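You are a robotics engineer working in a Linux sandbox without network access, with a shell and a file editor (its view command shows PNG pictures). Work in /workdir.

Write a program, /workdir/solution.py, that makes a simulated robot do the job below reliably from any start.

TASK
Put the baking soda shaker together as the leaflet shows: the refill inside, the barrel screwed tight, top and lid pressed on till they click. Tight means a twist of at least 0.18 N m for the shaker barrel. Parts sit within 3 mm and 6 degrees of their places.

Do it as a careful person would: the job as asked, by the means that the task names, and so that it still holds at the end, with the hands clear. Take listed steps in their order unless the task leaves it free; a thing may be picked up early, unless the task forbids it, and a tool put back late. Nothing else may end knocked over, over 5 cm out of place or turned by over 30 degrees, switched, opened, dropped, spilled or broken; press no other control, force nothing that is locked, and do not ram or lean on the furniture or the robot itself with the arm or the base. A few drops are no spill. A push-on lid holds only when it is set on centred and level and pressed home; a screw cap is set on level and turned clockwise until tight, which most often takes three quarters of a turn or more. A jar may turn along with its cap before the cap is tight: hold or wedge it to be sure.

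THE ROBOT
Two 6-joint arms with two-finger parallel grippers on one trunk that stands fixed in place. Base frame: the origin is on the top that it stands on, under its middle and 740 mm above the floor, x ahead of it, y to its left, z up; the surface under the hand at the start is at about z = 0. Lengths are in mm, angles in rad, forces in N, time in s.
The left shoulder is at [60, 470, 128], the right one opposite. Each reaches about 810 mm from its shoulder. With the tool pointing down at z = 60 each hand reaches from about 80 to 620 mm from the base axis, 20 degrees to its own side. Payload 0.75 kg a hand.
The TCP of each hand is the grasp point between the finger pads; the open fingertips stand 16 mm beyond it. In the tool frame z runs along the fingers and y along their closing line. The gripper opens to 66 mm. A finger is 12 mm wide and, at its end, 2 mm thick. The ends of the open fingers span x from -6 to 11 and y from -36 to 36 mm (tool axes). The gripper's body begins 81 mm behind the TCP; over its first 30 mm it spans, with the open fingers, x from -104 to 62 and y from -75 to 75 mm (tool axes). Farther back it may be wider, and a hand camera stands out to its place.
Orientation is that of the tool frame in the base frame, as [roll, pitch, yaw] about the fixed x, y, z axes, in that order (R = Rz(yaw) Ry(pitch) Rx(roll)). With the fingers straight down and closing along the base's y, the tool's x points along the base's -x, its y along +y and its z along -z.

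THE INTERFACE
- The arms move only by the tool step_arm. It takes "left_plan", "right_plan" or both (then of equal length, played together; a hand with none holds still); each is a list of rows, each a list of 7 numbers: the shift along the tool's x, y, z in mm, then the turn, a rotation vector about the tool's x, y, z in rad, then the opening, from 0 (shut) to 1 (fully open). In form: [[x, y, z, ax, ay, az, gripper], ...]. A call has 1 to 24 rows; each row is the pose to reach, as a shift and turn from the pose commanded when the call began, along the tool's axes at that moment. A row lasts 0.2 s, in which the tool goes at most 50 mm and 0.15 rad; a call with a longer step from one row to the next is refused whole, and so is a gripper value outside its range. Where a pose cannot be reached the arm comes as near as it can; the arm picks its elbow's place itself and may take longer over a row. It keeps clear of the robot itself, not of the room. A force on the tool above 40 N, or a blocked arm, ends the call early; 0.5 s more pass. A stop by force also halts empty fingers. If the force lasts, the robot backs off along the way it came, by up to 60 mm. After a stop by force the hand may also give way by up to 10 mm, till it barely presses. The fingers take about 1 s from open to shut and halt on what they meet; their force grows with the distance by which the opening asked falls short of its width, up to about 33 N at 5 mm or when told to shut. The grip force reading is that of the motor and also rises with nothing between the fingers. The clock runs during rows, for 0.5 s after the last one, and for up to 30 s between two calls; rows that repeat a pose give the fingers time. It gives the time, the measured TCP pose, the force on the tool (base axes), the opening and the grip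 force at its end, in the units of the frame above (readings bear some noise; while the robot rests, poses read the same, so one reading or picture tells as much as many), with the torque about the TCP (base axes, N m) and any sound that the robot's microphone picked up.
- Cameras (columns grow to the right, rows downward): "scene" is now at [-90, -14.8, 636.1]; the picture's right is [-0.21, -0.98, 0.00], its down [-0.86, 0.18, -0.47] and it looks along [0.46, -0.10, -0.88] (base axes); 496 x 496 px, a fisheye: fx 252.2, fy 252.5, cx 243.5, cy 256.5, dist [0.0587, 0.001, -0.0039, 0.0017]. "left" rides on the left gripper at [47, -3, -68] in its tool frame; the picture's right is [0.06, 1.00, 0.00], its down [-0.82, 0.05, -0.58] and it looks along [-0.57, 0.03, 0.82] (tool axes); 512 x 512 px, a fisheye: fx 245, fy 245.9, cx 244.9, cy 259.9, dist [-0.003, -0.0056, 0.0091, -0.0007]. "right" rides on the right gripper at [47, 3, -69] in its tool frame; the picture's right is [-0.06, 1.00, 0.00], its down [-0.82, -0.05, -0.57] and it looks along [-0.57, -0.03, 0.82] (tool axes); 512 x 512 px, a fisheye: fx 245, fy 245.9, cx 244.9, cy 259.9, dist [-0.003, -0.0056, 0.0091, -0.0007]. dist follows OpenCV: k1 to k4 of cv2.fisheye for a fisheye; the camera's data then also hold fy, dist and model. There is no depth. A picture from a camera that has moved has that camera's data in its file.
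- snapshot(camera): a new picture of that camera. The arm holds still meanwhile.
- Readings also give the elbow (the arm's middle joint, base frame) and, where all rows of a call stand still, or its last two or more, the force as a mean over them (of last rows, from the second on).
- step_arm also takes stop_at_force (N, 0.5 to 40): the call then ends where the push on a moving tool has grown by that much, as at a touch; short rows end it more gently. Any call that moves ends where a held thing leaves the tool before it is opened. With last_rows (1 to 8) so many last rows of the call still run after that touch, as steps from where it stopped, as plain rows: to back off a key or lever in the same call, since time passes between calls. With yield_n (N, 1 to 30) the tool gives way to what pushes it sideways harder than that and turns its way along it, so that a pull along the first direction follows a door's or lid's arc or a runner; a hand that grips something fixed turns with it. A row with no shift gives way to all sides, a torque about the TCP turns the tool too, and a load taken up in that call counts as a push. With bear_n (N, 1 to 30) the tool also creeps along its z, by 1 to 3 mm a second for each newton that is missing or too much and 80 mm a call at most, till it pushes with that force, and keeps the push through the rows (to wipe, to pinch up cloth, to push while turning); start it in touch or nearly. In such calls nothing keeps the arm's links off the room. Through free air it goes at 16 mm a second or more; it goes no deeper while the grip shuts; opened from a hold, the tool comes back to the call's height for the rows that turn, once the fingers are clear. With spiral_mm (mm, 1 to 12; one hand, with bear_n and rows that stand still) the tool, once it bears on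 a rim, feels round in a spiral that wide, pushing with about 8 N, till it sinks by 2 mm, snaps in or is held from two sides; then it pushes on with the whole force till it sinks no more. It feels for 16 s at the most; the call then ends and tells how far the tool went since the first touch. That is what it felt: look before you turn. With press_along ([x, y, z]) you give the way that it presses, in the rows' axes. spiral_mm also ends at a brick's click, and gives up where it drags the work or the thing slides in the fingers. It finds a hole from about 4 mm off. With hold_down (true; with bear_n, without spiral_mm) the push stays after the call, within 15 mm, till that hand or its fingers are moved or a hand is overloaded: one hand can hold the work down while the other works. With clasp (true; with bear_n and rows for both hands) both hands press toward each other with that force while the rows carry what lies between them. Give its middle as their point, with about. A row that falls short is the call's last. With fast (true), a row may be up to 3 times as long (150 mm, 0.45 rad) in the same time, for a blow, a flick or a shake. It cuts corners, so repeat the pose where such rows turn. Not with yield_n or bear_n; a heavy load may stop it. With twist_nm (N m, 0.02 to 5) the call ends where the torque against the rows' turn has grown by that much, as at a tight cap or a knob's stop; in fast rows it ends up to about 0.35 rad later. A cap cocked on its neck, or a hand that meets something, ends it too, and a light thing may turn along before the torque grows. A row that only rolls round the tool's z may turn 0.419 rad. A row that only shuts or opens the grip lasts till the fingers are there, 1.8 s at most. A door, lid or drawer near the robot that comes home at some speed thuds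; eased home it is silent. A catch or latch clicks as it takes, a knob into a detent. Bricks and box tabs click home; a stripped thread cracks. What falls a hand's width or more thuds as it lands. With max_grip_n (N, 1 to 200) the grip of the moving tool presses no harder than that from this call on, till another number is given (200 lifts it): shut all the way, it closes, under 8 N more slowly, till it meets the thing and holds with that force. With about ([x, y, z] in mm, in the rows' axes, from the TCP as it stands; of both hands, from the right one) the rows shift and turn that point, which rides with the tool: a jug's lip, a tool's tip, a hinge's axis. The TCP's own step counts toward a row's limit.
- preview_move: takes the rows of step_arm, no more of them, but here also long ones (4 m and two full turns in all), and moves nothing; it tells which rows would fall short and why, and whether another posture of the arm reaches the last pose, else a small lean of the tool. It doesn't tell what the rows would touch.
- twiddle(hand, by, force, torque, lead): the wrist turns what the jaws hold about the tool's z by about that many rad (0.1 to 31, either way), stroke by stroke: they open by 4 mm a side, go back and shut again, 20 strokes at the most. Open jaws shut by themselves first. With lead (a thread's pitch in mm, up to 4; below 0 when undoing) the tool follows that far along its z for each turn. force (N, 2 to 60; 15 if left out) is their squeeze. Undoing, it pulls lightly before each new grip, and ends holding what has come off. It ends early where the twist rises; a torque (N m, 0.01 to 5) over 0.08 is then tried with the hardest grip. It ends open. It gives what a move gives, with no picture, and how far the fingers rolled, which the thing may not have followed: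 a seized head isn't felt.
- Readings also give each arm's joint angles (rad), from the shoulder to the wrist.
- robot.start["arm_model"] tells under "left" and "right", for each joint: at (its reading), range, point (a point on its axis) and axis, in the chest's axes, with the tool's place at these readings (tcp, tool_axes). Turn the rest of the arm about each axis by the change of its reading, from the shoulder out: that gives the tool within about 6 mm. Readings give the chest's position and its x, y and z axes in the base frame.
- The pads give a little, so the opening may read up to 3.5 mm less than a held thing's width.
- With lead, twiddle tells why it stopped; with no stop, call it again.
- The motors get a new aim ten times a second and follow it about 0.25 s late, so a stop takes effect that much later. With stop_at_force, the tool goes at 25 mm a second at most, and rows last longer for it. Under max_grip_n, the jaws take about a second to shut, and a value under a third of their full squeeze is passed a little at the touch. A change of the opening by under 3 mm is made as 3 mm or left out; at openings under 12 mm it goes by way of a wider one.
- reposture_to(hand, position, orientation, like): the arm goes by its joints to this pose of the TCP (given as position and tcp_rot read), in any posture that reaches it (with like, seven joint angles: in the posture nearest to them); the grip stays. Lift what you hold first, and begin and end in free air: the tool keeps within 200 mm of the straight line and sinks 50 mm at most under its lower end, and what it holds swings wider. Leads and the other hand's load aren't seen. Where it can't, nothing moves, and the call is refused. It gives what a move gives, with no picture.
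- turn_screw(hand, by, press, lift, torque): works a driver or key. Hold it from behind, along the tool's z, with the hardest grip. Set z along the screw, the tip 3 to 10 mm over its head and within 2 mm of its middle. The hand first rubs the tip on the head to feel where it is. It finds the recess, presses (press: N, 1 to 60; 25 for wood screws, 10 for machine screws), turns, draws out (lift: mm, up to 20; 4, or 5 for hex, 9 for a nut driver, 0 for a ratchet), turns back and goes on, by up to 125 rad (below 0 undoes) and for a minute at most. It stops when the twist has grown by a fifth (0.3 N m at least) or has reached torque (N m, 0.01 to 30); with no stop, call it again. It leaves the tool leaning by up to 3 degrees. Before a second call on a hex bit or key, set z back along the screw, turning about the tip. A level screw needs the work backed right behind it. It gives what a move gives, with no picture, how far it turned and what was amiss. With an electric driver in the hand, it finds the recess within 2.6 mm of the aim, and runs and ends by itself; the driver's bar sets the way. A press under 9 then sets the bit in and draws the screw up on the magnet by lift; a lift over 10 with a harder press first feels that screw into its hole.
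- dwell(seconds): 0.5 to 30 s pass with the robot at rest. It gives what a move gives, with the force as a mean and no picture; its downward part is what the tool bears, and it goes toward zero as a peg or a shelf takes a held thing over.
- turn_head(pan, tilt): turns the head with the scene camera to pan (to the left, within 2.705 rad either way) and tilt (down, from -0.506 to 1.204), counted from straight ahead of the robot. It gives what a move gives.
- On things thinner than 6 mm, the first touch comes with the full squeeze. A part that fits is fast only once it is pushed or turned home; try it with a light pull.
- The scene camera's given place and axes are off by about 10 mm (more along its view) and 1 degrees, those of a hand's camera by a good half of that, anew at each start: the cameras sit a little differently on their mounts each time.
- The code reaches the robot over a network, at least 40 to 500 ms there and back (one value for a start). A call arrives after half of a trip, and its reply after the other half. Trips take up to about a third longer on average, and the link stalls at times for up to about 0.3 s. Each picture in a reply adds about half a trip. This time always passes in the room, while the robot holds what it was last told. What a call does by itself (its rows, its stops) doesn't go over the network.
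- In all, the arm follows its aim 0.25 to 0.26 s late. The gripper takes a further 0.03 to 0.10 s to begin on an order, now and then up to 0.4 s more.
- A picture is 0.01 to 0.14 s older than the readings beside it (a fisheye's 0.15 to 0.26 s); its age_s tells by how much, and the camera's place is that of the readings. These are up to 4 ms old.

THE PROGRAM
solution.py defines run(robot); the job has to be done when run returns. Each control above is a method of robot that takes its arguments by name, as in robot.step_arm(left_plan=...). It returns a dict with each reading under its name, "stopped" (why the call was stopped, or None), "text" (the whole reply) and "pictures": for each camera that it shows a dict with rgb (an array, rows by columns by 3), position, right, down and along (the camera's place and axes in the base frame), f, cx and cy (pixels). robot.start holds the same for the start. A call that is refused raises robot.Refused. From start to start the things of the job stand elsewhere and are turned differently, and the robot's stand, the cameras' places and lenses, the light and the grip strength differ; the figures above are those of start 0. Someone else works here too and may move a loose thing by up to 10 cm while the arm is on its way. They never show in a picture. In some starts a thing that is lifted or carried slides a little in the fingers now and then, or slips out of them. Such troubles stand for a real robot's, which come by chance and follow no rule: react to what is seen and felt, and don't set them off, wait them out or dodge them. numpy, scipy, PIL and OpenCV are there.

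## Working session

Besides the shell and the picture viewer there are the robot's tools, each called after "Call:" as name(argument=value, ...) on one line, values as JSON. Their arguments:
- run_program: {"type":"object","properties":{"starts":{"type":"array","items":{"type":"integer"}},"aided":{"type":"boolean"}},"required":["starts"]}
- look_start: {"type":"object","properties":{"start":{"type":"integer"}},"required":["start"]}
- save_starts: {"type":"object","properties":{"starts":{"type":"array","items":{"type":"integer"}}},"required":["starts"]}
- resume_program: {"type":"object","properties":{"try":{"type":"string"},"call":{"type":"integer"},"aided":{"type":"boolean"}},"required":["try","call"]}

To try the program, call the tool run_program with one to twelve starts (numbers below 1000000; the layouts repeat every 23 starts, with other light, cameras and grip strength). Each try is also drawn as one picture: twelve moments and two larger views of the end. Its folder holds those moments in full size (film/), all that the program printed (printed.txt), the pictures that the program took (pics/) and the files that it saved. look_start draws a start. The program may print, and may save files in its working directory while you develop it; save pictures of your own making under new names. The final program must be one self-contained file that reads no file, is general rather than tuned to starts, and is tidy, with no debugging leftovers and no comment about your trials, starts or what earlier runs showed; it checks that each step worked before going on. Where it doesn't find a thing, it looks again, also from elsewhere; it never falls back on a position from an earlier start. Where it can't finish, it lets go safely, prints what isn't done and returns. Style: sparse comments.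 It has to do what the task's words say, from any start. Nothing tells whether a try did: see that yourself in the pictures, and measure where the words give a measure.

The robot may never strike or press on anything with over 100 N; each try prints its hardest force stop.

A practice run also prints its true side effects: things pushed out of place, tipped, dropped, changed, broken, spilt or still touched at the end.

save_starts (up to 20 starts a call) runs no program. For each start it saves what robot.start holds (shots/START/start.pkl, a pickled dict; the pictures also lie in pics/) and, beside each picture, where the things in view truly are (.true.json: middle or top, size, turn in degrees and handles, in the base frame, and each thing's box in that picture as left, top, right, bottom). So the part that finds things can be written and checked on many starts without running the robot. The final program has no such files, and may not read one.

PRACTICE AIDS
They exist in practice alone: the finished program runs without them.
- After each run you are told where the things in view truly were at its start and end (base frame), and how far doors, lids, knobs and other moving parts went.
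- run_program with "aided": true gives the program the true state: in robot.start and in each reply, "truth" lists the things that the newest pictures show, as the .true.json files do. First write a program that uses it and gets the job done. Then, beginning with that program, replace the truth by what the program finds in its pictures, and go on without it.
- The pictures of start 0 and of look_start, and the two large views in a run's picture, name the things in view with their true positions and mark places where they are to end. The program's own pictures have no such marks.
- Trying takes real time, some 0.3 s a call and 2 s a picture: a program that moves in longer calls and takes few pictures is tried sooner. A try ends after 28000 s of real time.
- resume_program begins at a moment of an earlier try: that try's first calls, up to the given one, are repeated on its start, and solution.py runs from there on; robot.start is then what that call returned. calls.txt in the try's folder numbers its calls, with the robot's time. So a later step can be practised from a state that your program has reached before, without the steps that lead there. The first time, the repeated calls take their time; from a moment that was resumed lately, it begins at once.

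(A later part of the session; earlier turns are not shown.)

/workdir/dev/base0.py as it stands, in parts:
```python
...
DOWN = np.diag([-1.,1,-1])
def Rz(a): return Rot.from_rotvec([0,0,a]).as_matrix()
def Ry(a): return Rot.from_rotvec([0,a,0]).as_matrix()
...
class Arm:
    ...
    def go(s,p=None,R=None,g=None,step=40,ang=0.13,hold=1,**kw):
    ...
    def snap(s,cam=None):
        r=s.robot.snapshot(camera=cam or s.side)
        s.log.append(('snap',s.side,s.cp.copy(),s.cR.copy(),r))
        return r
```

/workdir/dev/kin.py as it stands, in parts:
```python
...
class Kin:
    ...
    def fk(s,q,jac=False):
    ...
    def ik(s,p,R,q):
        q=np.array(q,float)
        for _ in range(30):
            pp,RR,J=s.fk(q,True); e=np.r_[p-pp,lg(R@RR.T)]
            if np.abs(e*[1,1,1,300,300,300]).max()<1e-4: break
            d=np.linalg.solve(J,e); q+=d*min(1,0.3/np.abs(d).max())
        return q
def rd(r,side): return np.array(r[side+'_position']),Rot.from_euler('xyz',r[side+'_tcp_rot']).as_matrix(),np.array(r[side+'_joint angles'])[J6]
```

```bash
cd /workdir; head -c 1800 runs/004_start19/printed.txt; cat > /tmp/a2.py <<'EOF'
import sys; sys.path.insert(0,'/workdir/dev')
from kin import *
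import pickle
np.set_printoptions(suppress=True,linewidth=200,precision=1,formatter={'float':lambda x:'%6.1f'%x})
st=pickle.load(open('shots/19/start.pkl','rb'))
log=pickle.load(open('runs/004_start19/log.pkl','rb'))
side='left'
K=Kin(st,side); q0=None
for k,s,cp,cR,r in log[2:]:
    if k!='step' or s!=side: continue
    p,R,q=rd(r,side); pf,Rf,J=K.fk(q,True)
    qc=K.ik(cp,cR,q); qr=K.ik(p,R,q)
    if q0 is None: q0=qc
    W=np.r_[np.array(r[side+'_ft_force'])/1000,r[side+'_ft_torque']]
    print(cp-[230,20,170],p-[230,20,170],'qc',(qc-q0)[[0,1,2,4]]*1000,'q',(qr-q0)*1000,'tau',(J.T@W)[[0,1,2,4]]*10)
EOF
python3 /tmp/a2.py
```

```text
{'stopped': None, 'text': 'left hand would fall short: row 3 (row 3: joint 2 at its end (1 is at the shoulder); short by 429.0 mm and 0.0 rad; no clear posture reaches the last pose from here)', 'left hand would fall short': 'row 3 (row 3: joint 2 at its end (1 is at the shoulder); short by 429.0 mm and 0.0 rad; no clear posture reaches the last pose from here)', 'pictures': {}}
right cmd [ 300. -400.  250.] err [ 2.  -2.6 -3.6] [ 0.8  0.1 -0.3] F [7.3, 2.2, 3.0] w 66.0 pics [] t 3.2
left cmd [230.  50. 200.] err [-1.9  1.2  2.5] [0.4 0.  0. ] F [-3.4, 9.0, -1.7] w 66.0 pics [] t 5.1
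time_s: 6.2
left_position: [229.2, 24.0, 163.6]
left_tcp_rot: [3.12, -0.007, 3.138]
left_ft_force: [-3.4, 10.9, -3.0]
left_ft_torque: [0.29, 0.03, -0.04]
left_width: 66.0
left_grip_force: 0.1
left_joint angles: [1.208, 0.44, 0.0, 1.166, 0.0, 1.557, 1.204]
left_elbow: [125.2, 299.9, 373.9]
right_position: [301.6, -403.0, 246.2]
right_tcp_rot: [3.128, -0.003, 3.138]
right_ft_force: [5.7, 2.2, 2.1]
right_ft_torque: [-0.05, -0.22, -0.05]
right_width: 66.0
right_grip_force: 0.0
right_joint angles: [0.26, -0.356, 0.0, 1.874, 0.014, 1.625, 0.264]
right_elbow: [12.9, -483.0, 429.9]
chest position: [-0.1, -0.0, 128.0]
chest axes: [[1.0, 0.0, 0.0], [0.0, 1.0, 0.0], [0.0, 0.0, 1.0]]
head pan, tilt: [-0.056, 1.201]
left cmd [230.  20. 170.] err [-0.5  3.6 -6.9] [ 1.1  0.4 -0.2] F [-3.3, 10.8, -2.8] w 66.0 pics [] t 7.7
left cmd [230.  20. 170.] err [-0.5  3.4 -6.9] [ 1.1  0.4 -0.2] F [-3.8, 9.3, -1.5] w 66.0 pics [] t 9.4
left cmd [230.  20. 170.] err [-0.4  3.1 -6.9] [ 1.1  0.4 -0.2] F [-4.6, 8.2, -1.6] w 66.0 pics [] t 11.0
left cmd [230.  20. 170.] err [-0.3  2.8 -6.8] [ 1.   0.4 -0.2] F [-3.6, 7.0, -0.8] w 66.0 pics [] t 12.5
left cmd [231.  20. 170.] err [-1.2  2.7 -6.8] [ 1.   0.4 -0.2] F [-3.0, [   0.0    0.0    0.0] [  -0.5    3.6   -6.9] qc [   0.0    0.0    0.0    0.0] q [  -1.5    3.2   18.1   -0.5   -0.4   -5.1] tau [  -3.7   12.5   35.1   25.5]
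[   0.0    0.0    0.0] [  -0.5    3.4   -6.9] qc [   0.0    0.0    0.0    0.0] q [  -1.3    3.9   16.9   -0.5    0.0   -5.0] tau [   1.6    6.3   28.3   22.7]
[   0.0    0.0    0.0] [  -0.4    3.1   -6.9] qc [  -0.0    0.0   -0.0    0.0] q [  -1.3    5.2   14.9   -0.5    0.8   -5.0] tau [   6.8    6.3   26.2   20.5]
[   0.0    0.0    0.0] [  -0.3    2.8   -6.8] qc [  -0.0    0.0   -0.0    0.0] q [  -1.6    4.9   14.9    0.2   -0.9   -4.2] tau [   4.2    3.1   20.9   17.7]
[   1.0    0.0    0.0] [  -0.2    2.7   -6.8] qc [  -1.9    1.4   -2.3    0.9] q [  -1.7    5.4   14.1    0.2   -0.6   -4.4] tau [   3.3   -1.5   15.5   15.1]
[   2.0    0.0    0.0] [  -0.2    2.7   -6.8] qc [  -3.9    2.9   -4.6    1.7] q [  -1.7    5.4   14.1    0.3   -0.6   -3.4] tau [  -0.9    3.0   15.3   12.6]
[   3.0    0.0    0.0] [   0.5    2.8   -6.8] qc [  -5.8    4.3   -6.9    2.6] q [  -3.1    6.0   13.1    0.2   -0.2   -4.8] tau [  -2.0   13.7   33.0   21.4]
[   4.0    0.0    0.0] [   1.0    2.8   -6.5] qc [  -7.8    5.7   -9.2    3.5] q [  -4.1    6.7   11.0    0.2    1.2   -5.8] tau [   2.6    5.1   30.3   23.4]
[   5.0    0.0    0.0] [   1.1    2.7   -6.5] qc [  -9.7    7.2  -11.6    4.4] q [  -4.2    7.2   10.2    0.2    1.5   -5.9] tau [   5.9    9.9   29.6   20.1]
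[   6.0    0.0    0.0] [   2.1    2.3   -5.7] qc [ -11.6    8.7  -13.9    5.3] q [  -5.7    6.5    8.6   -0.2   -0.7   -7.3] tau [   4.0    9.2   33.5   21.8]
[   7.0    0.0    0.0] [   3.2    1.2   -5.6] qc [ -13.5   10.2  -16.3    6.2] q [  -7.0   12.2   -0.8   -0.3    3.2   -8.6] tau [   3.0    6.6   34.4   24.3]
[   8.0    0.0    0.0] [   5.4    1.9   -5.8] qc [ -15.5   11.6  -18.7    7.1] q [ -11.8   12.8   -1.1   -0.3    2.9  -11.4] tau [   0.6    4.2   28.7   21.8]
[   7.0    0.0    0.0] [   5.6    1.0   -5.7] qc [ -13.5   10.2  -16.3    6.2] q [ -11.6   15.7   -6.2    0.1    4.1  -11.1] tau [  -6.3   16.0   38.2   22.3]
[   6.0    0.0    0.0] [   5.6    0.9   -5.6] qc [ -11.6    8.7  -13.9    5.3] q [ -11.6   16.0   -7.1    0.1    4.6  -11.0] tau [   1.4    9.5   27.1   16.8]
[   5.0    0.0    0.0] [   5.6    0.9   -5.7] qc [  -9.7    7.2  -11.6    4.4] q [ -11.6   16.0   -6.8    0.1    4.3  -11.0] tau [  -6.3   -3.3    4.8    6.4]
[   4.0    0.0    0.0] [   4.4    0.5   -5.7] qc [  -7.8    5.7   -9.2    3.5] q [  -8.9   15.8   -6.4    0.1    4.1  -10.6] tau [  -4.3   -6.7   -5.8   -0.3]
[   3.0    0.0    0.0] [   3.6    0.3   -6.2] qc [  -5.8    4.3   -6.9    2.6] q [  -7.1   16.2   -5.3   -0.2    3.6   -7.7] tau [  -2.2   -2.2   -2.0   -0.2]
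[   2.0    0.0    0.0] [   3.0    0.6   -7.0] qc [  -3.9    2.9   -4.6    1.7] q [  -6.6   16.4   -2.9    0.9    3.6   -8.3] tau [   0.1  -12.2  -17.8   -6.8]
[   1.0    0.0    0.0] [   1.9    0.4   -7.2] qc [  -1.9    1.4   -2.3    0.9] q [  -4.4   15.6   -0.9    0.9    2.5   -6.0] tau [   2.8   -5.9  -13.6   -6.9]
[   0.0    0.0    0.0] [   1.0    0.0   -7.3] qc [  -0.0   -0.0    0.0   -0.0] q [  -2.4   15.8   -1.0    1.0    2.3   -2.0] tau [  -0.6  -11.4  -16.1   -5.8]
[  -1.0    0.0    0.0] [   0.8    0.1   -8.3] qc [   1.9   -1.4    2.3   -0.9] q [  -1.8   16.7    0.8    0.3    1.4   -1.4] tau [  -1.2  -10.1  -19.8   -9.5]
[  -2.0    0.0    0.0] [  -0.5    0.7   -9.4] qc [   3.9   -2.8    4.5   -1.7] q [   0.1   16.4    5.2    0.8    1.8   -0.4] tau [   0.5   -4.6  -15.0   -9.0]
[  -3.0    0.0    0.0] [  -1.7    0.8  -10.9] qc [   5.8   -4.2    6.7   -2.5] q [   2.5   15.3   11.9    0.5   -2.9    2.0] tau [  -2.1   -5.8  -21.4  -13.5]
[  -4.0    0.0    0.0] [  -2.5    0.9  -12.3] qc [   7.8   -5.6    9.0   -3.4] q [   3.9   15.8   15.8    0.8   -5.1    3.3] tau [  -3.1  -10.5  -31.5  -19.3]
[  -3.0    0.0    0.0] [  -2.7    0.9  -12.5] qc [   5.8   -4.2    6.7   -2.5] q [   4.3   15.6   16.8    0.8   -5.9    3.7] tau [  -2.7   -0.1  -10.8   -8.6]
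[  -2.0    0.0    0.0] [  -2.7    0.9  -12.4] qc [   3.9   -2.8    4.5   -1.7] q [   4.3   15.6   16.5    0.8   -5.6    3.7] tau [   4.2    5.6   -4.4   -6.0]
[  -1.0    0.0    0.0] [  -2.7    0.9  -12.3] qc [   1.9   -1.4    2.3   -0.9] q [   4.3   15.6   16.2    0.8   -5.2    3.7] tau [  -3.3   -0.8  -11.8   -9.3]
[   0.0    0.0    0.0] [  -1.8    1.3  -12.2] qc [  -0.0   -0.0    0.0   -0.0] q [   2.3   15.3   16.3    0.7   -5.1    0.5] tau [  -1.2   14.5   15.6    4.7]
[   1.0    0.0    0.0] [  -0.8    1.6  -12.2] qc [  -1.9    1.4   -2.3    0.9] q [   0.1   15.6   15.8    0.6   -4.9   -0.4] tau [  -2.6    9.3   15.1    6.7]
[   2.0    0.0    0.0] [  -0.3    1.3  -10.8] qc [  -3.9    2.9   -4.6    1.7] q [  -0.5   15.4   11.4    0.4   -2.5   -1.1] tau [   3.0   10.5   23.2   12.3]
[   2.0    1.0    0.0] [   0.7    1.9  -10.4] qc [  -4.6   -0.9    1.4   -0.5] q [  -2.9   14.5   11.5    0.3   -1.7   -4.6] tau [  -0.4    3.8   -1.8   -3.6]
[   2.0    2.0    0.0] [   0.9    2.1  -11.3] qc [  -5.4   -4.6    7.4   -2.8] q [  -3.5   16.0   12.2    0.5   -1.6   -5.3] tau [  -1.9   -6.7  -27.3  -17.8]
[   2.0    3.0    0.0] [   0.4    3.5  -13.8] qc [  -6.1   -8.3   13.4   -5.0] q [  -3.8   14.1   23.7    0.9   -6.8   -5.6] tau [   5.5   -0.8  -29.0  -22.4]
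[   2.0    4.0    0.0] [   0.6    3.4  -14.6] qc [  -6.9  -12.0   19.3   -7.2] q [  -4.1   14.9   25.0    0.9   -8.9   -5.9] tau [   2.8   -6.9  -32.0  -22.5]
[   2.0    5.0    0.0] [  -0.1    4.7  -16.2] qc [  -7.6  -15.7   25.1   -9.4] q [  -3.7   13.8   32.3    1.0   -9.7   -5.6] tau [  -0.9   -4.5  -38.6  -28.4]
[   2.0    6.0    0.0] [   0.6    5.6  -16.5] qc [  -8.4  -19.4   30.9  -11.5] q [  -5.6   12.3   35.8    0.6  -10.7   -7.5] tau [   2.3   -3.1  -39.1  -29.7]
[   2.0    7.0    0.0] [   0.8    6.7  -16.6] qc [  -9.1  -23.0   36.7  -13.7] q [  -6.8    8.6   42.1    0.5  -13.3   -8.7] tau [   7.7   -5.4  -39.2  -28.2]
[   2.0    8.0    0.0] [   1.5    7.6  -16.7] qc [  -9.9  -26.7   42.5  -15.8] q [  -9.1    4.9   48.3    1.2  -17.7  -11.0] tau [  -0.3   -2.5  -38.2  -28.9]
[   2.0    7.0    0.0] [   1.6    7.8  -16.8] qc [  -9.1  -23.0   36.7  -13.7] q [  -9.5    4.3   49.6    1.2  -18.4  -11.4] tau [   0.7   -1.6  -39.8  -30.5]
[   2.0    6.0    0.0] [   1.6    7.8  -16.6] qc [  -8.4  -19.4   30.9  -11.5] q [  -9.5    4.3   49.0    1.2  -17.8  -11.4] tau [   0.6    7.8   -1.2   -4.8]
[   2.0    5.0    0.0] [   1.6    7.6  -16.2] qc [  -7.6  -15.7   25.1   -9.4] q [  -9.5    4.2   47.8    1.5  -17.4  -11.4] tau [  -1.0   14.0   12.3    2.0]
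[   2.0    4.0    0.0] [   2.0    6.2  -13.5] qc [  -6.9  -12.0   19.3   -7.2] q [  -8.4    4.4   38.3   -0.3  -14.2  -10.1] tau [   1.3   14.7   22.0    8.7]
[   2.0    3.0    0.0] [   2.2    5.3  -11.8] qc [  -6.1   -8.3   13.4   -5.0] q [  -9.1    4.9   31.7    2.0  -11.5  -10.9] tau [   2.4   15.0   24.0   10.0]
[   2.0    2.0    0.0] [   2.4    4.5   -9.2] qc [  -5.4   -4.6    7.4   -2.8] q [  -8.9    3.4   25.3    2.0   -9.1   -8.6] tau [  -0.8   14.2   30.4   16.2]
[   2.0    1.0    0.0] [   2.4    4.4   -9.1] qc [  -4.6   -0.9    1.4   -0.5] q [  -8.8    3.8   24.4    2.0   -8.5   -8.6] tau [   2.0   10.7   28.7   16.6]
[   2.0    0.0    0.0] [   1.5    2.9   -7.7] qc [  -3.9    2.9   -4.6    1.7] q [  -5.7    4.3   18.9    1.6   -8.0   -7.4] tau [   0.2   11.7   36.2   22.4]
[   2.0   -1.0    0.0] [   1.9    1.6   -7.2] qc [  -3.1    6.6  -10.6    4.0] q [  -5.6    9.6    8.7    1.7   -3.1   -5.1] tau [   1.1    5.5   32.9   23.5]
[   2.0   -2.0    0.0] [   1.9    1.4   -7.1] qc [  -2.4   10.4  -16.7    6.3] q [  -5.6    9.6    8.4    2.0   -3.7   -5.1] tau [  -3.6    9.0   33.4   21.9]
[   2.0   -3.0    0.0] [   2.2   -0.2   -7.0] qc [  -1.7   14.2  -22.9    8.7] q [  -5.0   16.0   -2.3    2.0    0.6   -4.5] tau [  -0.4   18.1   38.4   21.7]
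[   2.0   -4.0    0.0] [   1.6   -1.6   -6.8] qc [  -0.9   18.0  -29.0   11.0] q [  -2.8   20.3  -10.0    2.1    4.0   -2.3] tau [  -3.1   13.4   36.9   22.6]
[   2.0   -3.0    0.0] [   1.6   -1.7   -6.8] qc [  -1.7   14.2  -22.9    8.7] q [  -2.7   20.7  -10.7    2.1    4.2   -2.2] tau [   0.8    7.1   25.6   16.7]
[   2.0   -2.0    0.0] [   1.6   -1.7   -6.8] qc [  -2.4   10.4  -16.7    6.3] q [  -2.7   20.7  -10.7    2.1    4.2   -2.2] tau [  -1.0   -7.5    0.8    4.2]
[   2.0   -1.0    0.0] [   1.5   -1.5   -7.2] qc [  -3.1    6.6  -10.6    4.0] q [  -2.5   20.6   -9.2    1.7    3.7   -3.0] tau [  -0.2   -8.9  -19.3  -11.3]
[   2.0    0.0    0.0] [   0.8    0.0   -9.7] qc [  -3.9    2.9   -4.6    1.7] q [  -2.0   20.1    0.1    1.1    2.3   -1.7] tau [  -4.0  -11.4  -26.6  -14.8]
[   2.0    1.0    0.0] [   0.7    0.3  -10.2] qc [  -4.6   -0.9    1.4   -0.5] q [  -2.5   21.0    0.4    2.2    3.7   -3.3] tau [   1.1   -8.1  -26.9  -17.1]
[   2.0    2.0    0.0] [   0.4    1.4  -11.8] qc [  -5.4   -4.6    7.4   -2.8] q [  -2.7   19.3    8.6    2.1    0.4   -4.5] tau [   3.7   -7.1  -31.2  -20.6]
[   2.0    2.0    1.5] [   0.4    1.5  -11.8] qc [  -5.4   -4.7    2.6    2.2] q [  -2.8   18.9    9.2    2.1    0.1   -3.4] tau [   0.5    4.7  -18.5  -18.5]
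[   2.0    2.0    3.0] [   0.4    1.5  -11.7] qc [  -5.4   -4.8   -2.3    7.1] q [  -2.8   18.9    8.9    2.1    0.4   -3.4] tau [  -0.7    5.2  -11.6  -14.7]
[   2.0    2.0    4.5] [   0.3    2.1  -11.4] qc [  -5.4   -4.8   -7.3   12.1] q [  -2.4   19.4    7.1    0.7    5.4   -2.0] tau [   0.2   17.1    8.1   -4.4]
[   2.0    2.0    6.0] [  -0.1    2.4   -9.8] qc [  -5.4   -4.8  -12.2   17.1] q [  -2.4   19.5    1.6    1.9   13.4   -2.0] tau [   1.9   21.9   16.9    0.5]
[   2.0    2.0    7.5] [   0.2    2.2   -7.4] qc [  -5.4   -4.8  -17.3   22.1] q [  -2.3   18.3   -4.5    0.7   18.1   -2.9] tau [   1.2   18.0   15.0    1.0]
[   2.0    2.0    9.0] [   0.0    2.4   -6.6] qc [  -5.4   -4.8  -22.4   27.1] q [  -2.5   19.3   -8.6    1.9   23.9   -2.2] tau [   1.5   18.7   14.1   -0.2]
[   2.0    2.0   10.5] [  -0.1    2.5   -5.5] qc [  -5.4   -4.7  -27.5   32.2] q [  -2.4   18.6  -11.3    1.8   27.2   -4.2] tau [   2.2   16.8   13.7    0.7]
[   2.0    2.0   12.0] [   0.4    2.6   -3.3] qc [  -5.4   -4.6  -32.7   37.3] q [  -3.0   16.7  -15.6    0.6   30.8   -4.7] tau [   2.7   18.1   15.3    1.4]
[   2.0    2.0   10.5] [   0.8    2.6   -2.9] qc [  -5.4   -4.7  -27.5   32.2] q [  -3.7   17.3  -17.8    0.6   32.5   -5.5] tau [   2.2   14.6   10.0    1.0]
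[   2.0    2.0    9.0] [   0.9    2.6   -2.7] qc [  -5.4   -4.8  -22.4   27.1] q [  -3.9   17.4  -18.7    0.6   33.2   -5.7] tau [   2.4   -0.7  -10.7   -6.9]
[   2.0    2.0    7.5] [   1.4    1.6   -3.5] qc [  -5.4   -4.8  -17.3   22.1] q [  -4.4   16.1  -14.0    1.2   22.6   -6.1] tau [   2.9  -10.8  -27.3  -16.0]
[   2.0    2.0    6.0] [   1.6    1.1   -3.9] qc [  -5.4   -4.8  -12.2   17.1] q [  -4.3   16.5  -13.4    1.0   19.3   -6.0] tau [  -1.2   -5.2  -22.5  -14.6]
[   2.0    2.0    4.5] [   1.6    1.2   -5.6] qc [  -5.4   -4.8   -7.3   12.1] q [  -5.2   16.8   -8.3    2.8   14.6   -6.9] tau [  -4.0  -11.3  -28.2  -16.4]
[   2.0    2.0    3.0] [   1.7    1.0   -5.8] qc [  -5.4   -4.8   -2.3    7.1] q [  -4.8   15.7   -5.8    1.7   10.7   -6.4] tau [   2.3   -6.4  -17.9  -10.2]
[   2.0    2.0    1.5] [   1.5    1.7   -8.4] qc [  -5.4   -4.7    2.6    2.2] q [  -5.1   16.7    1.4    2.1    7.0   -6.8] tau [  -0.6   -7.7  -25.7  -15.9]
[   2.0    2.0    0.0] [   1.6    1.2   -8.6] qc [  -5.4   -4.6    7.4   -2.8] q [  -4.6   15.9    3.3    1.4    2.4   -6.3] tau [  -0.0  -13.4  -28.2  -15.0]
[   2.0    2.0   -1.5] [   1.5    2.5  -13.0] qc [  -5.4   -4.5   12.2   -7.7] q [  -5.4   15.9   17.9    1.4   -7.0   -7.1] tau [   1.7   -8.9  -30.6  -19.2]
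[   2.0    2.0   -3.0] [   1.0    2.9  -15.8] qc [  -5.4   -4.3   17.0  -12.6] q [  -4.7   14.4   29.8    1.4  -17.3   -6.5] tau [   0.5   -8.4  -31.2  -19.8]
[   2.0    2.0   -4.5] [   1.0    3.1  -17.5] qc [  -5.4   -4.2   21.7  -17.5] q [  -4.9   15.8   33.2    1.6  -19.9   -6.8] tau [   5.4   -7.9  -32.3  -21.2]
[   2.0    2.0   -6.0] [   1.2    2.7  -18.0] qc [  -5.4   -3.9   26.3  -22.4] q [  -4.9   15.9   34.7    1.4  -23.7   -6.7] tau [   2.3   -8.1  -29.0  -18.1]
[   2.0    2.0   -4.5] [   1.0    2.9  -18.1] qc [  -5.4   -4.2   21.7  -17.5] q [  -4.7   14.9   36.6    1.4  -24.6   -6.5] tau [   2.6   -5.7  -27.8  -18.7]
[   2.0    2.0   -3.0] [   1.0    3.0  -18.1] qc [  -5.4   -4.3   17.0  -12.6] q [  -4.8   14.6   37.2    1.4  -24.8   -6.6] tau [  -1.7    2.8  -15.0  -15.7]
[   2.0    2.0   -1.5] [   0.7    3.9  -17.4] qc [  -5.4   -4.5   12.2   -7.7] q [  -4.8   13.2   37.2    1.3  -20.3   -6.6] tau [   0.1   19.6   19.2    3.9]
[   2.0    2.0    0.0] [   0.8    4.0  -16.4] qc [  -5.4   -4.6    7.4   -2.8] q [  -5.1   12.7   34.6    1.3  -17.2   -6.9] tau [  -0.8   23.0   22.5    4.6]
[   2.0    2.0    1.5] [   0.8    3.7  -14.4] qc [  -5.4   -4.7    2.6    2.2] q [  -4.8   13.3   26.9    1.3  -10.2   -6.7] tau [   2.3   18.6   20.2    5.1]
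[   2.0    2.0    3.0] [   0.7    3.8  -12.9] qc [  -5.4   -4.8   -2.3    7.1] q [  -4.7   12.5   23.2    1.3   -5.7   -6.5] tau [  -0.6   20.1   20.0    4.4]
[   2.0    2.0    3.0] [   0.8    3.7  -12.5] qc [  -5.4   -4.8   -2.3    7.1] q [  -4.8   12.9   21.2    1.3   -4.1   -6.6] tau [   2.8   14.3   15.0    3.5]
[   2.0    2.0    3.0] [   0.8    3.6  -12.2] qc [  -5.4   -4.8   -2.3    7.1] q [  -4.9   12.5   20.9    1.6   -4.2   -6.7] tau [  -1.0    8.1    1.4   -4.5]
```

```bash
cd /workdir; cat > dev/e3.py <<'EOF'
def run(robot):
    log=[]
    T={t['name']:t for t in robot.start['truth']}
    L=Arm(robot,'left',log); Rr=Arm(robot,'right',log)
    Rr.go([300,-400,250],DOWN); L.go([300,400,250],DOWN)
    for name in list(T):
        if name in('shaker board','shaker leaflet'): continue
        r=L.snap('scene'); T.update({t['name']:t for t in r['truth']}); t=T[name]
        c=np.array(t['centre']); a=L if c[1]>0 else Rr
        sh=np.array([60,470 if a is L else -470])
        yaw=np.arctan2(*(c[:2]-sh)[::-1])
        if name=='shaker cup': yaw=-0.5
        if name=='baking soda refill': yaw=-0.3
        if name=='shaker seal': yaw=-1.2
        if name=='shaker barrel': yaw=0.5
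        if name=='grip band': yaw=1.0
        if name=='sprinkler top': yaw=0.3
        d=np.array([np.cos(yaw),np.sin(yaw),0])
        a.go([c[0],c[1],180],Rz(yaw)@DOWN)
        a.go([c[0]+25*d[0],c[1]+25*d[1],t['foot_top_z'][1]+32],Rz(yaw)@DOWN); a.snap()
        a.go([c[0],c[1],180],Rz(yaw)@DOWN)
        if name!='shaker barrel':
            R=Rz(yaw)@Ry(-0.75)@DOWN
            p=c-55*d; p[2]=150
            a.go(p,R); p[2]=50 if name!='shaker seal' else 70; a.go(p); a.snap()
            p[2]=180; a.go(p)
        a.go([300,400 if a is L else -400,220],DOWN)
    pickle.dump(log,open('log.pkl','wb'))
EOF
cat > dev/e3.py <<'EOF'
def run(robot):
    log=[]
    T={t['name']:t for t in robot.start['truth']}
    L=Arm(robot,'left',log); Rr=Arm(robot,'right',log)
    Rr.go([300,-400,250],DOWN); L.go([300,400,250],DOWN)
    for name in list(T):
        if name in('shaker board','shaker leaflet'): continue
        r=L.snap('scene'); T.update({t['name']:t for t in r['truth']}); t=T[name]
        c=np.array(t['centre']); a=L if c[1]>0 else Rr
        sh=np.array([60,470 if a is L else -470])
        y0=np.arctan2(*(c[:2]-sh)[::-1])
        best=None
        for yaw in y0+np.linspace(-0.9,0.9,13):
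            d=np.array([np.cos(yaw),np.sin(yaw),0])
            cl=min(np.linalg.norm((np.array(o['centre'])-(c-k*d))[:2]) for n,o in T.items() if n not in(name,'shaker board','shaker leaflet') for k in (60,110,160))
            sc=min(cl,120)-10*abs(yaw-y0)
            if best is None or sc>best[0]: best=(sc,yaw)
        yaw=best[1]; print(name,best)
        d=np.array([np.cos(yaw),np.sin(yaw),0])
        a.go([c[0],c[1],180],Rz(yaw)@DOWN)
        a.go([c[0]+25*d[0],c[1]+25*d[1],t['foot_top_z'][1]+35],Rz(yaw)@DOWN); a.snap()
        a.go([c[0],c[1],180],Rz(yaw)@DOWN)
        R=Rz(yaw)@Ry(-0.8)@DOWN
        p=c-55*d; p[2]=150
        a.go(p,R); p[2]=50; a.go(p); a.snap()
        p[2]=180; a.go(p)
        a.go([300,400 if a is L else -400,220],DOWN)
    pickle.dump(log,open('log.pkl','wb'))
EOF
cat dev/base0.py dev/e3.py > solution.py
```

```text
(no output)
```

Call:
run_program(starts=[7], aided=true)

```text
start 7: the program ran to its end; ended at 131 s after 82 calls; force stops 0; side effects: none; picture: runs/005_start7/film.png
truly, at the start (base frame, mm): shaker cup middle [148.0, -104.0, 35.0], turned -15.0 degrees; baking soda refill middle [290.0, -80.0, 50.0], turned -126.0 degrees; shaker seal middle [231.0, 382.0, 13.0], turned 82.0 degrees; grip band middle [47.0, -100.0, 14.0], turned -116.0 degrees; lump sieve middle [155.0, 20.0, 14.0], turned 121.0 degrees; shaker barrel middle [272.0, 289.0, 38.0], turned 148.0 degrees; sprinkler top middle [284.0, -241.0, 25.0], turned 74.0 degrees; shaker lid middle [258.0, -351.0, 15.0], turned -95.0 degrees; shaker board middle [370.0, 30.0, 5.0], turned -90.0 degrees; shaker leaflet middle [677.0, 30.0, 133.0], turned -90.0 degrees
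truly, at the end (base frame, mm): shaker cup middle [148.0, -104.0, 35.0], turned -15.0 degrees; baking soda refill middle [290.0, -80.0, 50.0], turned -126.0 degrees; shaker seal middle [231.0, 382.0, 13.0], turned 82.0 degrees; grip band middle [47.0, -100.0, 14.0], turned -116.0 degrees; lump sieve middle [155.0, 20.0, 14.0], turned 121.0 degrees; shaker barrel middle [272.0, 289.0, 38.0], turned 148.0 degrees; sprinkler top middle [284.0, -241.0, 25.0], turned 74.0 degrees; shaker lid middle [258.0, -351.0, 15.0], turned -95.0 degrees
left cmd [272. 289. 180.] err [-238.3  138.7  225.7] [-10.8 -39.3  -4. ] F [-0.7, 1.3, 5.1] w 65.9 pics [] t 88.0
left cmd [296.5 293.8 102. ] err [-196.7  122.7  259.3] [-10.8 -39.1  -4. ] F [-1.4, 1.9, 6.2] w 65.9 pics [] t 89.8
left cmd [272. 289. 180.] err [-240.7  136.9  220.8] [-10.9 -39.6  -4.2] F [2.0, -0.5, -9.9] w 65.9 pics [] t 92.0
left cmd [218.  278.4 150. ] err [-195.6  142.5  231.4] [-14.7 -12.3  -8.3] F [-1.1, -0.7, 6.8] w 65.9 pics [] t 93.7
left cmd [218.  278.4  50. ] err [-194.   141.4  323.5] [-14.6 -12.3  -8.1] F [-0.6, 0.6, 6.3] w 65.9 pics [] t 94.8
left cmd [218.  278.4 180. ] err [-224.5  174.1  313.3] [-14.4 -13.5  -8.3] F [3.0, -0.4, -13.1] w 65.9 pics [] t 97.3
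left cmd [300. 400. 220.] err [-283.4   83.2  282. ] [-14.2 -46.7   4.3] F [2.2, -1.3, -12.9] w 65.9 pics [] t 98.7
sprinkler top (np.float64(111.0), np.float64(-0.10356475719898683))
right cmd [ 284. -241.  180.] err [-0.9 -2.  -1.1] [0.2 0.3 0.3] F [-4.8, -5.0, -2.3] w 65.9 pics [] t 101.3
right cmd [ 308.9 -243.6   75. ] err [1.6 3.1 4.4] [ 0.7 -0.4  0.2] F [1.8, 0.5, 4.0] w 65.9 pics [] t 103.0
right cmd [ 284. -241.  180.] err [-2.2  0.6 -6.3] [-0.3  0.7  0.2] F [0.5, 0.8, -4.7] w 65.9 pics [] t 105.2
right cmd [ 229.3 -235.3  150. ] err [0.7 1.2 3.7] [ 1.1 -0.4 -0.2] F [1.1, 0.7, 3.2] w 65.9 pics [] t 107.7
right cmd [ 229.3 -235.3   50. ] err [2.2 4.3 3.8] [ 0.9 -0.7 -0.1] F [-0.8, 1.7, 2.8] w 65.9 pics [] t 109.4
right cmd [ 229.3 -235.3  180. ] err [-0.1 -3.  -4. ] [-0.3 -0.7 -0.1] F [1.3, -0.1, -5.2] w 65.9 pics [] t 111.9
right cmd [ 300. -400.  220.] err [-4.  -0.5 -3.3] [ 0.8 -0.1  0.1] F [-5.9, -1.5, -5.2] w 65.9 pics [] t 114.4
shaker lid (np.float64(120.0), np.float64(0.5411618906315978))
right cmd [ 258. -351.  180.] err [ 2.   0.7 -1.2] [ 0.5  0.1 -0.3] F [6.2, 4.8, 3.3] w 65.9 pics [] t 117.0
right cmd [ 279.4 -338.1   57. ] err [2.1 2.3 2.6] [ 0.9 -0.5 -0.3] F [0.9, 0.5, 3.9] w 65.9 pics [] t 118.9
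right cmd [ 258. -351.  180.] err [-2.2 -0.1 -4.9] [0.4 0.6 0. ] F [-0.2, -1.3, -5.4] w 65.9 pics [] t 121.3
right cmd [ 210.9 -379.3  150. ] err [-0.9  1.6  0. ] [ 1.  -0.4  0.3] F [0.9, 0.3, 5.2] w 65.9 pics [] t 123.8
right cmd [ 210.9 -379.3   50. ] err [ 0.8  2.4 26.7] [ 1.2 -0.7  0. ] F [-4.2, -3.5, 5.7] w 65.9 pics [] t 125.3
right cmd [ 210.9 -379.3  180. ] err [-1.1  0.2 18.4] [ 0.9 -0.3 -0. ] F [-1.9, -1.8, -6.2] w 65.9 pics [] t 127.8
right cmd [ 300. -400.  220.] err [-2.2  0.3 24.2] [ 0.7 -0.1  0.5] F [-5.9, -1.4, -5.7] w 65.9 pics [] t 130.5
```

```bash
cd /workdir; cut -c1-170 runs/005_start7/printed.txt | head -52; python3 -c "
import pickle
log=pickle.load(open('runs/005_start7/log.pkl','rb'))
import re
for i,l in enumerate(log):
    r=l[4]
    if l[0]=='step':
        ex=[x for x in r['text'].split('\n') if not re.match(r'(time_s|left_|right_|chest|head|left joints|right joints)',x)]
        if ex: print(i,ex)
"; ls runs/005_start7/pics | grep png
```

```text
right cmd [ 300. -400.  250.] err [ 1.8  1.7 -1.8] [ 0.4 -0.  -0. ] F [7.1, 2.6, 2.3] w 65.9 pics [] t 2.3
left cmd [300. 400. 250.] err [ 1.9  2.1 -1.2] [-0.3  0.7 -0.1] F [7.3, -2.8, 5.4] w 65.9 pics [] t 4.8
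shaker cup (np.float64(117.0), np.float64(1.6348380375627465))
right cmd [ 148. -104.  180.] err [-0.5 -4.6  0.9] [-0.4 -0.4 -0.2] F [-2.1, -8.5, -2.5] w 65.9 pics [] t 9.1
right cmd [146.4 -79.1 106. ] err [0.8 0.4 3.5] [ 0.3 -0.6  0. ] F [1.2, 2.2, 3.9] w 65.9 pics [] t 10.6
right cmd [ 148. -104.  180.] err [-1.6 -1.5 -9.4] [-1.2 -0.2 -0.1] F [-0.4, 1.3, -6.0] w 65.9 pics [] t 12.7
right cmd [ 151.5 -158.9  150. ] err [-0.4 -0.1  0.3] [-0.2 -0.3  0.3] F [3.3, 5.0, 1.8] w 65.9 pics [] t 15.2
right cmd [ 151.5 -158.9   50. ] err [1.8 1.9 3.7] [ 0.8 -0.9  0. ] F [-0.1, 2.0, 3.5] w 65.9 pics [] t 16.9
right cmd [ 151.5 -158.9  180. ] err [ 0.8  0.8 -5.1] [-0.3  0.   0.2] F [-0.9, 0.5, -6.2] w 65.9 pics [] t 19.4
right cmd [ 300. -400.  220.] err [-2.6  0.2 -1.7] [1.  0.  0.3] F [-5.5, -0.3, -4.9] w 65.9 pics [] t 23.4
baking soda refill (np.float64(93.5335622055727), np.float64(0.8879524391755079))
right cmd [290. -80. 180.] err [ 1.8 -5.2 -0.3] [ 0.2 -0.2 -0.1] F [-5.6, -10.1, -5.0] w 65.9 pics [] t 26.8
right cmd [305.8 -60.6 126. ] err [-0.5 -3.6  1.2] [-0.  -0.   0.1] F [-5.2, -8.4, -0.9] w 65.9 pics [] t 28.3
right cmd [290. -80. 180.] err [  0.1  -1.4 -10.8] [-1.1  0.6  0.1] F [0.6, 0.5, -4.5] w 65.9 pics [] t 30.3
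right cmd [ 255.3 -122.7  150. ] err [ 3.3  0.2 -1.5] [-0.3  0.  -0.4] F [3.9, 8.5, -0.1] w 65.9 pics [] t 32.8
right cmd [ 255.3 -122.7   50. ] err [2.6 3.9 4.7] [ 0.9 -0.6 -0. ] F [1.9, 0.5, 4.5] w 65.9 pics [] t 34.7
right cmd [ 255.3 -122.7  180. ] err [ 0.2 -1.8 -6.9] [-0.7 -0.1  0.1] F [1.1, 1.5, -6.1] w 65.9 pics [] t 37.3
right cmd [ 300. -400.  220.] err [-4.   1.3 -0.5] [1. 0. 0.] F [-5.7, -0.7, -4.8] w 65.9 pics [] t 40.4
shaker seal (np.float64(120.0), np.float64(-0.4752749919571901))
left cmd [231. 382. 180.] err [ 0.2  0.6 -1.5] [-0.7 -0.1  0.3] F [5.6, -2.2, 3.6] w 65.9 pics [] t 42.9
left cmd [253.2 370.6  52. ] err [ 0.9 -2.6  2.5] [-0.9 -0.7  0. ] F [1.8, 0.8, 4.5] w 65.9 pics [] t 44.7
left cmd [231. 382. 180.] err [-1.4  0.7 -4. ] [-0.5  0.4  0. ] F [0.5, -0.2, -7.3] w 65.9 pics [] t 47.2
left cmd [182.1 407.2 150. ] err [-0.3 -1.4  0. ] [-0.7 -0.5  0.1] F [0.4, -0.3, 4.5] w 65.9 pics [] t 49.6
left cmd [182.1 407.2  50. ] err [ 0.7 -1.6 81.9] [-0.7 -0.4  0.1] F [1.5, -1.1, 5.2] w 65.9 pics [] t 50.7
left cmd [182.1 407.2 180. ] err [-1.1  1.3 77.6] [-0.8 -0.4  0.3] F [-2.7, 1.8, -7.8] w 65.9 pics [] t 53.2
left cmd [300. 400. 220.] err [-117.2    8.6   38.4] [-11.1 -44.8 -25.2] F [-2.1, 1.1, -8.1] w 65.9 pics [] t 54.3
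grip band (np.float64(118.5), np.float64(1.4559170147821496))
right cmd [  47. -100.  180.] err [ 0.9 -2.6 -3.7] [ 0.  -0.8 -0.1] F [0.2, -8.4, -4.4] w 65.9 pics [] t 58.7
right cmd [ 49.9 -75.2  63. ] err [1.8 1.2 1.1] [ 0.5 -0.8 -0. ] F [-0.3, 1.9, 4.2] w 65.9 pics [] t 60.3
right cmd [  47. -100.  180.] err [ 1.7  1.2 -9.5] [-1.1 -0.9  0.1] F [-0.1, 0.9, -4.9] w 65.9 pics [] t 62.6
right cmd [  40.7 -154.6  150. ] err [ 2.2  0.8 -1.7] [-0.1 -1.1 -0.3] F [-0.7, 7.7, 1.3] w 65.9 pics [] t 65.1
right cmd [  40.7 -154.6   50. ] err [0.  3.  2.6] [ 0.9 -0.6  0.1] F [0.7, 1.5, 2.7] w 65.9 pics [] t 67.0
right cmd [  40.7 -154.6  180. ] err [ 0.7 -0.6 -8.9] [-0.6 -1.1 -0.1] F [0.4, 0.7, -6.0] w 65.9 pics [] t 69.5
right cmd [ 300. -400.  220.] err [-1.9 -0.2 -2.8] [0.9 0.  0.1] F [-5.2, -1.5, -4.8] w 65.9 pics [] t 73.3
lump sieve (np.float64(120.0), np.float64(-1.362740190003871))
left cmd [155.  20. 180.] err [ 27.8 388.7  80.9] [-37.8 -28.6  48.7] F [-0.6, 1.4, 0.2] w 65.9 pics [] t 75.5
left cmd [160.2  -4.5  67. ] err [ 24.1 411.9 194.4] [-38.4 -28.7  48.7] F [-2.9, 3.6, 2.0] w 65.9 pics [] t 76.5
left cmd [155.  20. 180.] err [-56.3 430.3 137.1] [-37.7 -28.3  48.7] F [5.1, -0.4, -4.1] w 65.9 pics [] t 79.0
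left cmd [143.6  73.8 150. ] err [-48.8 378.6 164.4] [-4.8 -2.8 51.2] F [-1.7, 0.3, 4.9] w 65.9 pics [] t 80.3
left cmd [143.6  73.8  50. ] err [-48.2 378.5 256.4] [-4.8 -2.7 51.2] F [-0.6, 1.4, 6.0] w 65.9 pics [] t 81.4
left cmd [143.6  73.8 180. ] err [-59.2 385.8 252.5] [-5.2 -3.1 51.3] F [-0.8, -0.3, -9.7] w 65.9 pics [] t 83.9
left cmd [300. 400. 220.] err [-258.4  147.   214.9] [-11.4 -39.6  -4.4] F [1.3, -2.2, -11.8] w 65.9 pics [] t 85.6
shaker barrel (np.float64(97.04564954544753), np.float64(0.19331925070951517))
left cmd [272. 289. 180.] err [-238.3  138.7  225.7] [-10.8 -39.3  -4. ] F [-0.7, 1.3, 5.1] w 65.9 pics [] t 88.0
left cmd [296.5 293.8 102. ] err [-196.7  122.7  259.3] [-10.8 -39.1  -4. ] F [-1.4, 1.9, 6.2] w 65.9 pics [] t 89.8
left cmd [272. 289. 180.] err [-240.7  136.9  220.8] [-10.9 -39.6  -4.2] F [2.0, -0.5, -9.9] w 65.9 pics [] t 92.0
left cmd [218.  278.4 150. ] err [-195.6  142.5  231.4] [-14.7 -12.3  -8.3] F [-1.1, -0.7, 6.8] w 65.9 pics [] t 93.7
left cmd [218.  278.4  50. ] err [-194.   141.4  323.5] [-14.6 -12.3  -8.1] F [-0.6, 0.6, 6.3] w 65.9 pics [] t 94.8
left cmd [218.  278.4 180. ] err [-224.5  174.1  313.3] [-14.4 -13.5  -8.3] F [3.0, -0.4, -13.1] w 65.9 pics [] t 97.3
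left cmd [300. 400. 220.] err [-283.4   83.2  282. ] [-14.2 -46.7   4.3] F [2.2, -1.3, -12.9] w 65.9 pics [] t 98.7
sprinkler top (np.float64(111.0), np.float64(-0.10356475719898683))
right cmd [ 284. -241.  180.] err [-0.9 -2.  -1.1] [0.2 0.3 0.3] F [-4.8, -5.0, -2.3] w 65.9 pics [] t 101.3
28 ["left hand out of reach, approached as far as the arm can: row 1 (row 1: the arm would meet the robot's body; short by 15.0 mm and 0.0 rad)"]
31 ["left hand out of reach, approached as far as the arm can: row 1 (row 1: the arm can't take that pose from this posture; short by 13.0 mm and 0.105 rad)"]
43 ["left hand out of reach, approached as far as the arm can: row 1 (row 1: the arm can't take that pose from this posture; short by 37.0 mm and 0.122 rad)"]
44 ["left hand out of reach, approached as far as the arm can: row 1 (row 1: the arm can't take that pose from this posture; short by 36.0 mm and 0.0 rad)"]
47 ["left hand out of reach, approached as far as the arm can: row 2 (row 2: the arm would meet the robot's body; short by 10.0 mm and 0.14 rad)"]
48 ["left hand out of reach, approached as far as the arm can: row 1 (row 1: the arm would meet the robot's body; short by 24.0 mm and 0.0 rad)"]
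51 ['left hand out of reach, approached as far as the arm can: row 4 (row 4: joint 5 at its end (1 is at the shoulder); short by 27.0 mm and 0.105 rad)']
57 ["left hand out of reach, approached as far as the arm can: row 4 (row 4: the arm would meet the robot's body; short by 10.0 mm and 0.122 rad)"]
58 ["left hand out of reach, approached as far as the arm can: row 1 (row 1: the arm would meet the robot's body; short by 25.0 mm and 0.0 rad)"]
61 ['left hand out of reach, approached as far as the arm can: row 2 (row 2: joint 5 at its end (1 is at the shoulder); short by 5.0 mm and 0.035 rad)']
78 ["right hand out of reach, approached as far as the arm can: row 3 (row 3: the arm would meet the robot's body; short by 26.0 mm and 0.0 rad)"]
000_left.png
000_right.png
000_scene.png
003_scene.png
007_right.png
012_right.png
016_scene.png
019_right.png
024_right.png
028_scene.png
031_left.png
036_left.png
040_scene.png
044_right.png
049_right.png
053_scene.png
056_left.png
061_left.png
065_scene.png
068_left.png
073_left.png
077_scene.png
080_right.png
085_right.png
089_scene.png
092_right.png
097_right.png
```

```bash
cd /workdir; P=runs/005_start7/pics; python3 -c "
import sys; sys.path.insert(0,'dev')
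from PIL import Image
fs=['012_right','024_right','049_right','085_right','097_right','031_left']
M=Image.new('RGB',(660*3,660*2))
for i,f in enumerate(fs):
    M.paste(Image.open('$P/'+f+'.png').crop((135,90,375,330)).rotate(180).resize((660,660),Image.LANCZOS),((i%3)*660,(i//3)*660))
M.save('/tmp/a.png')"
```

```text
(no output)
```

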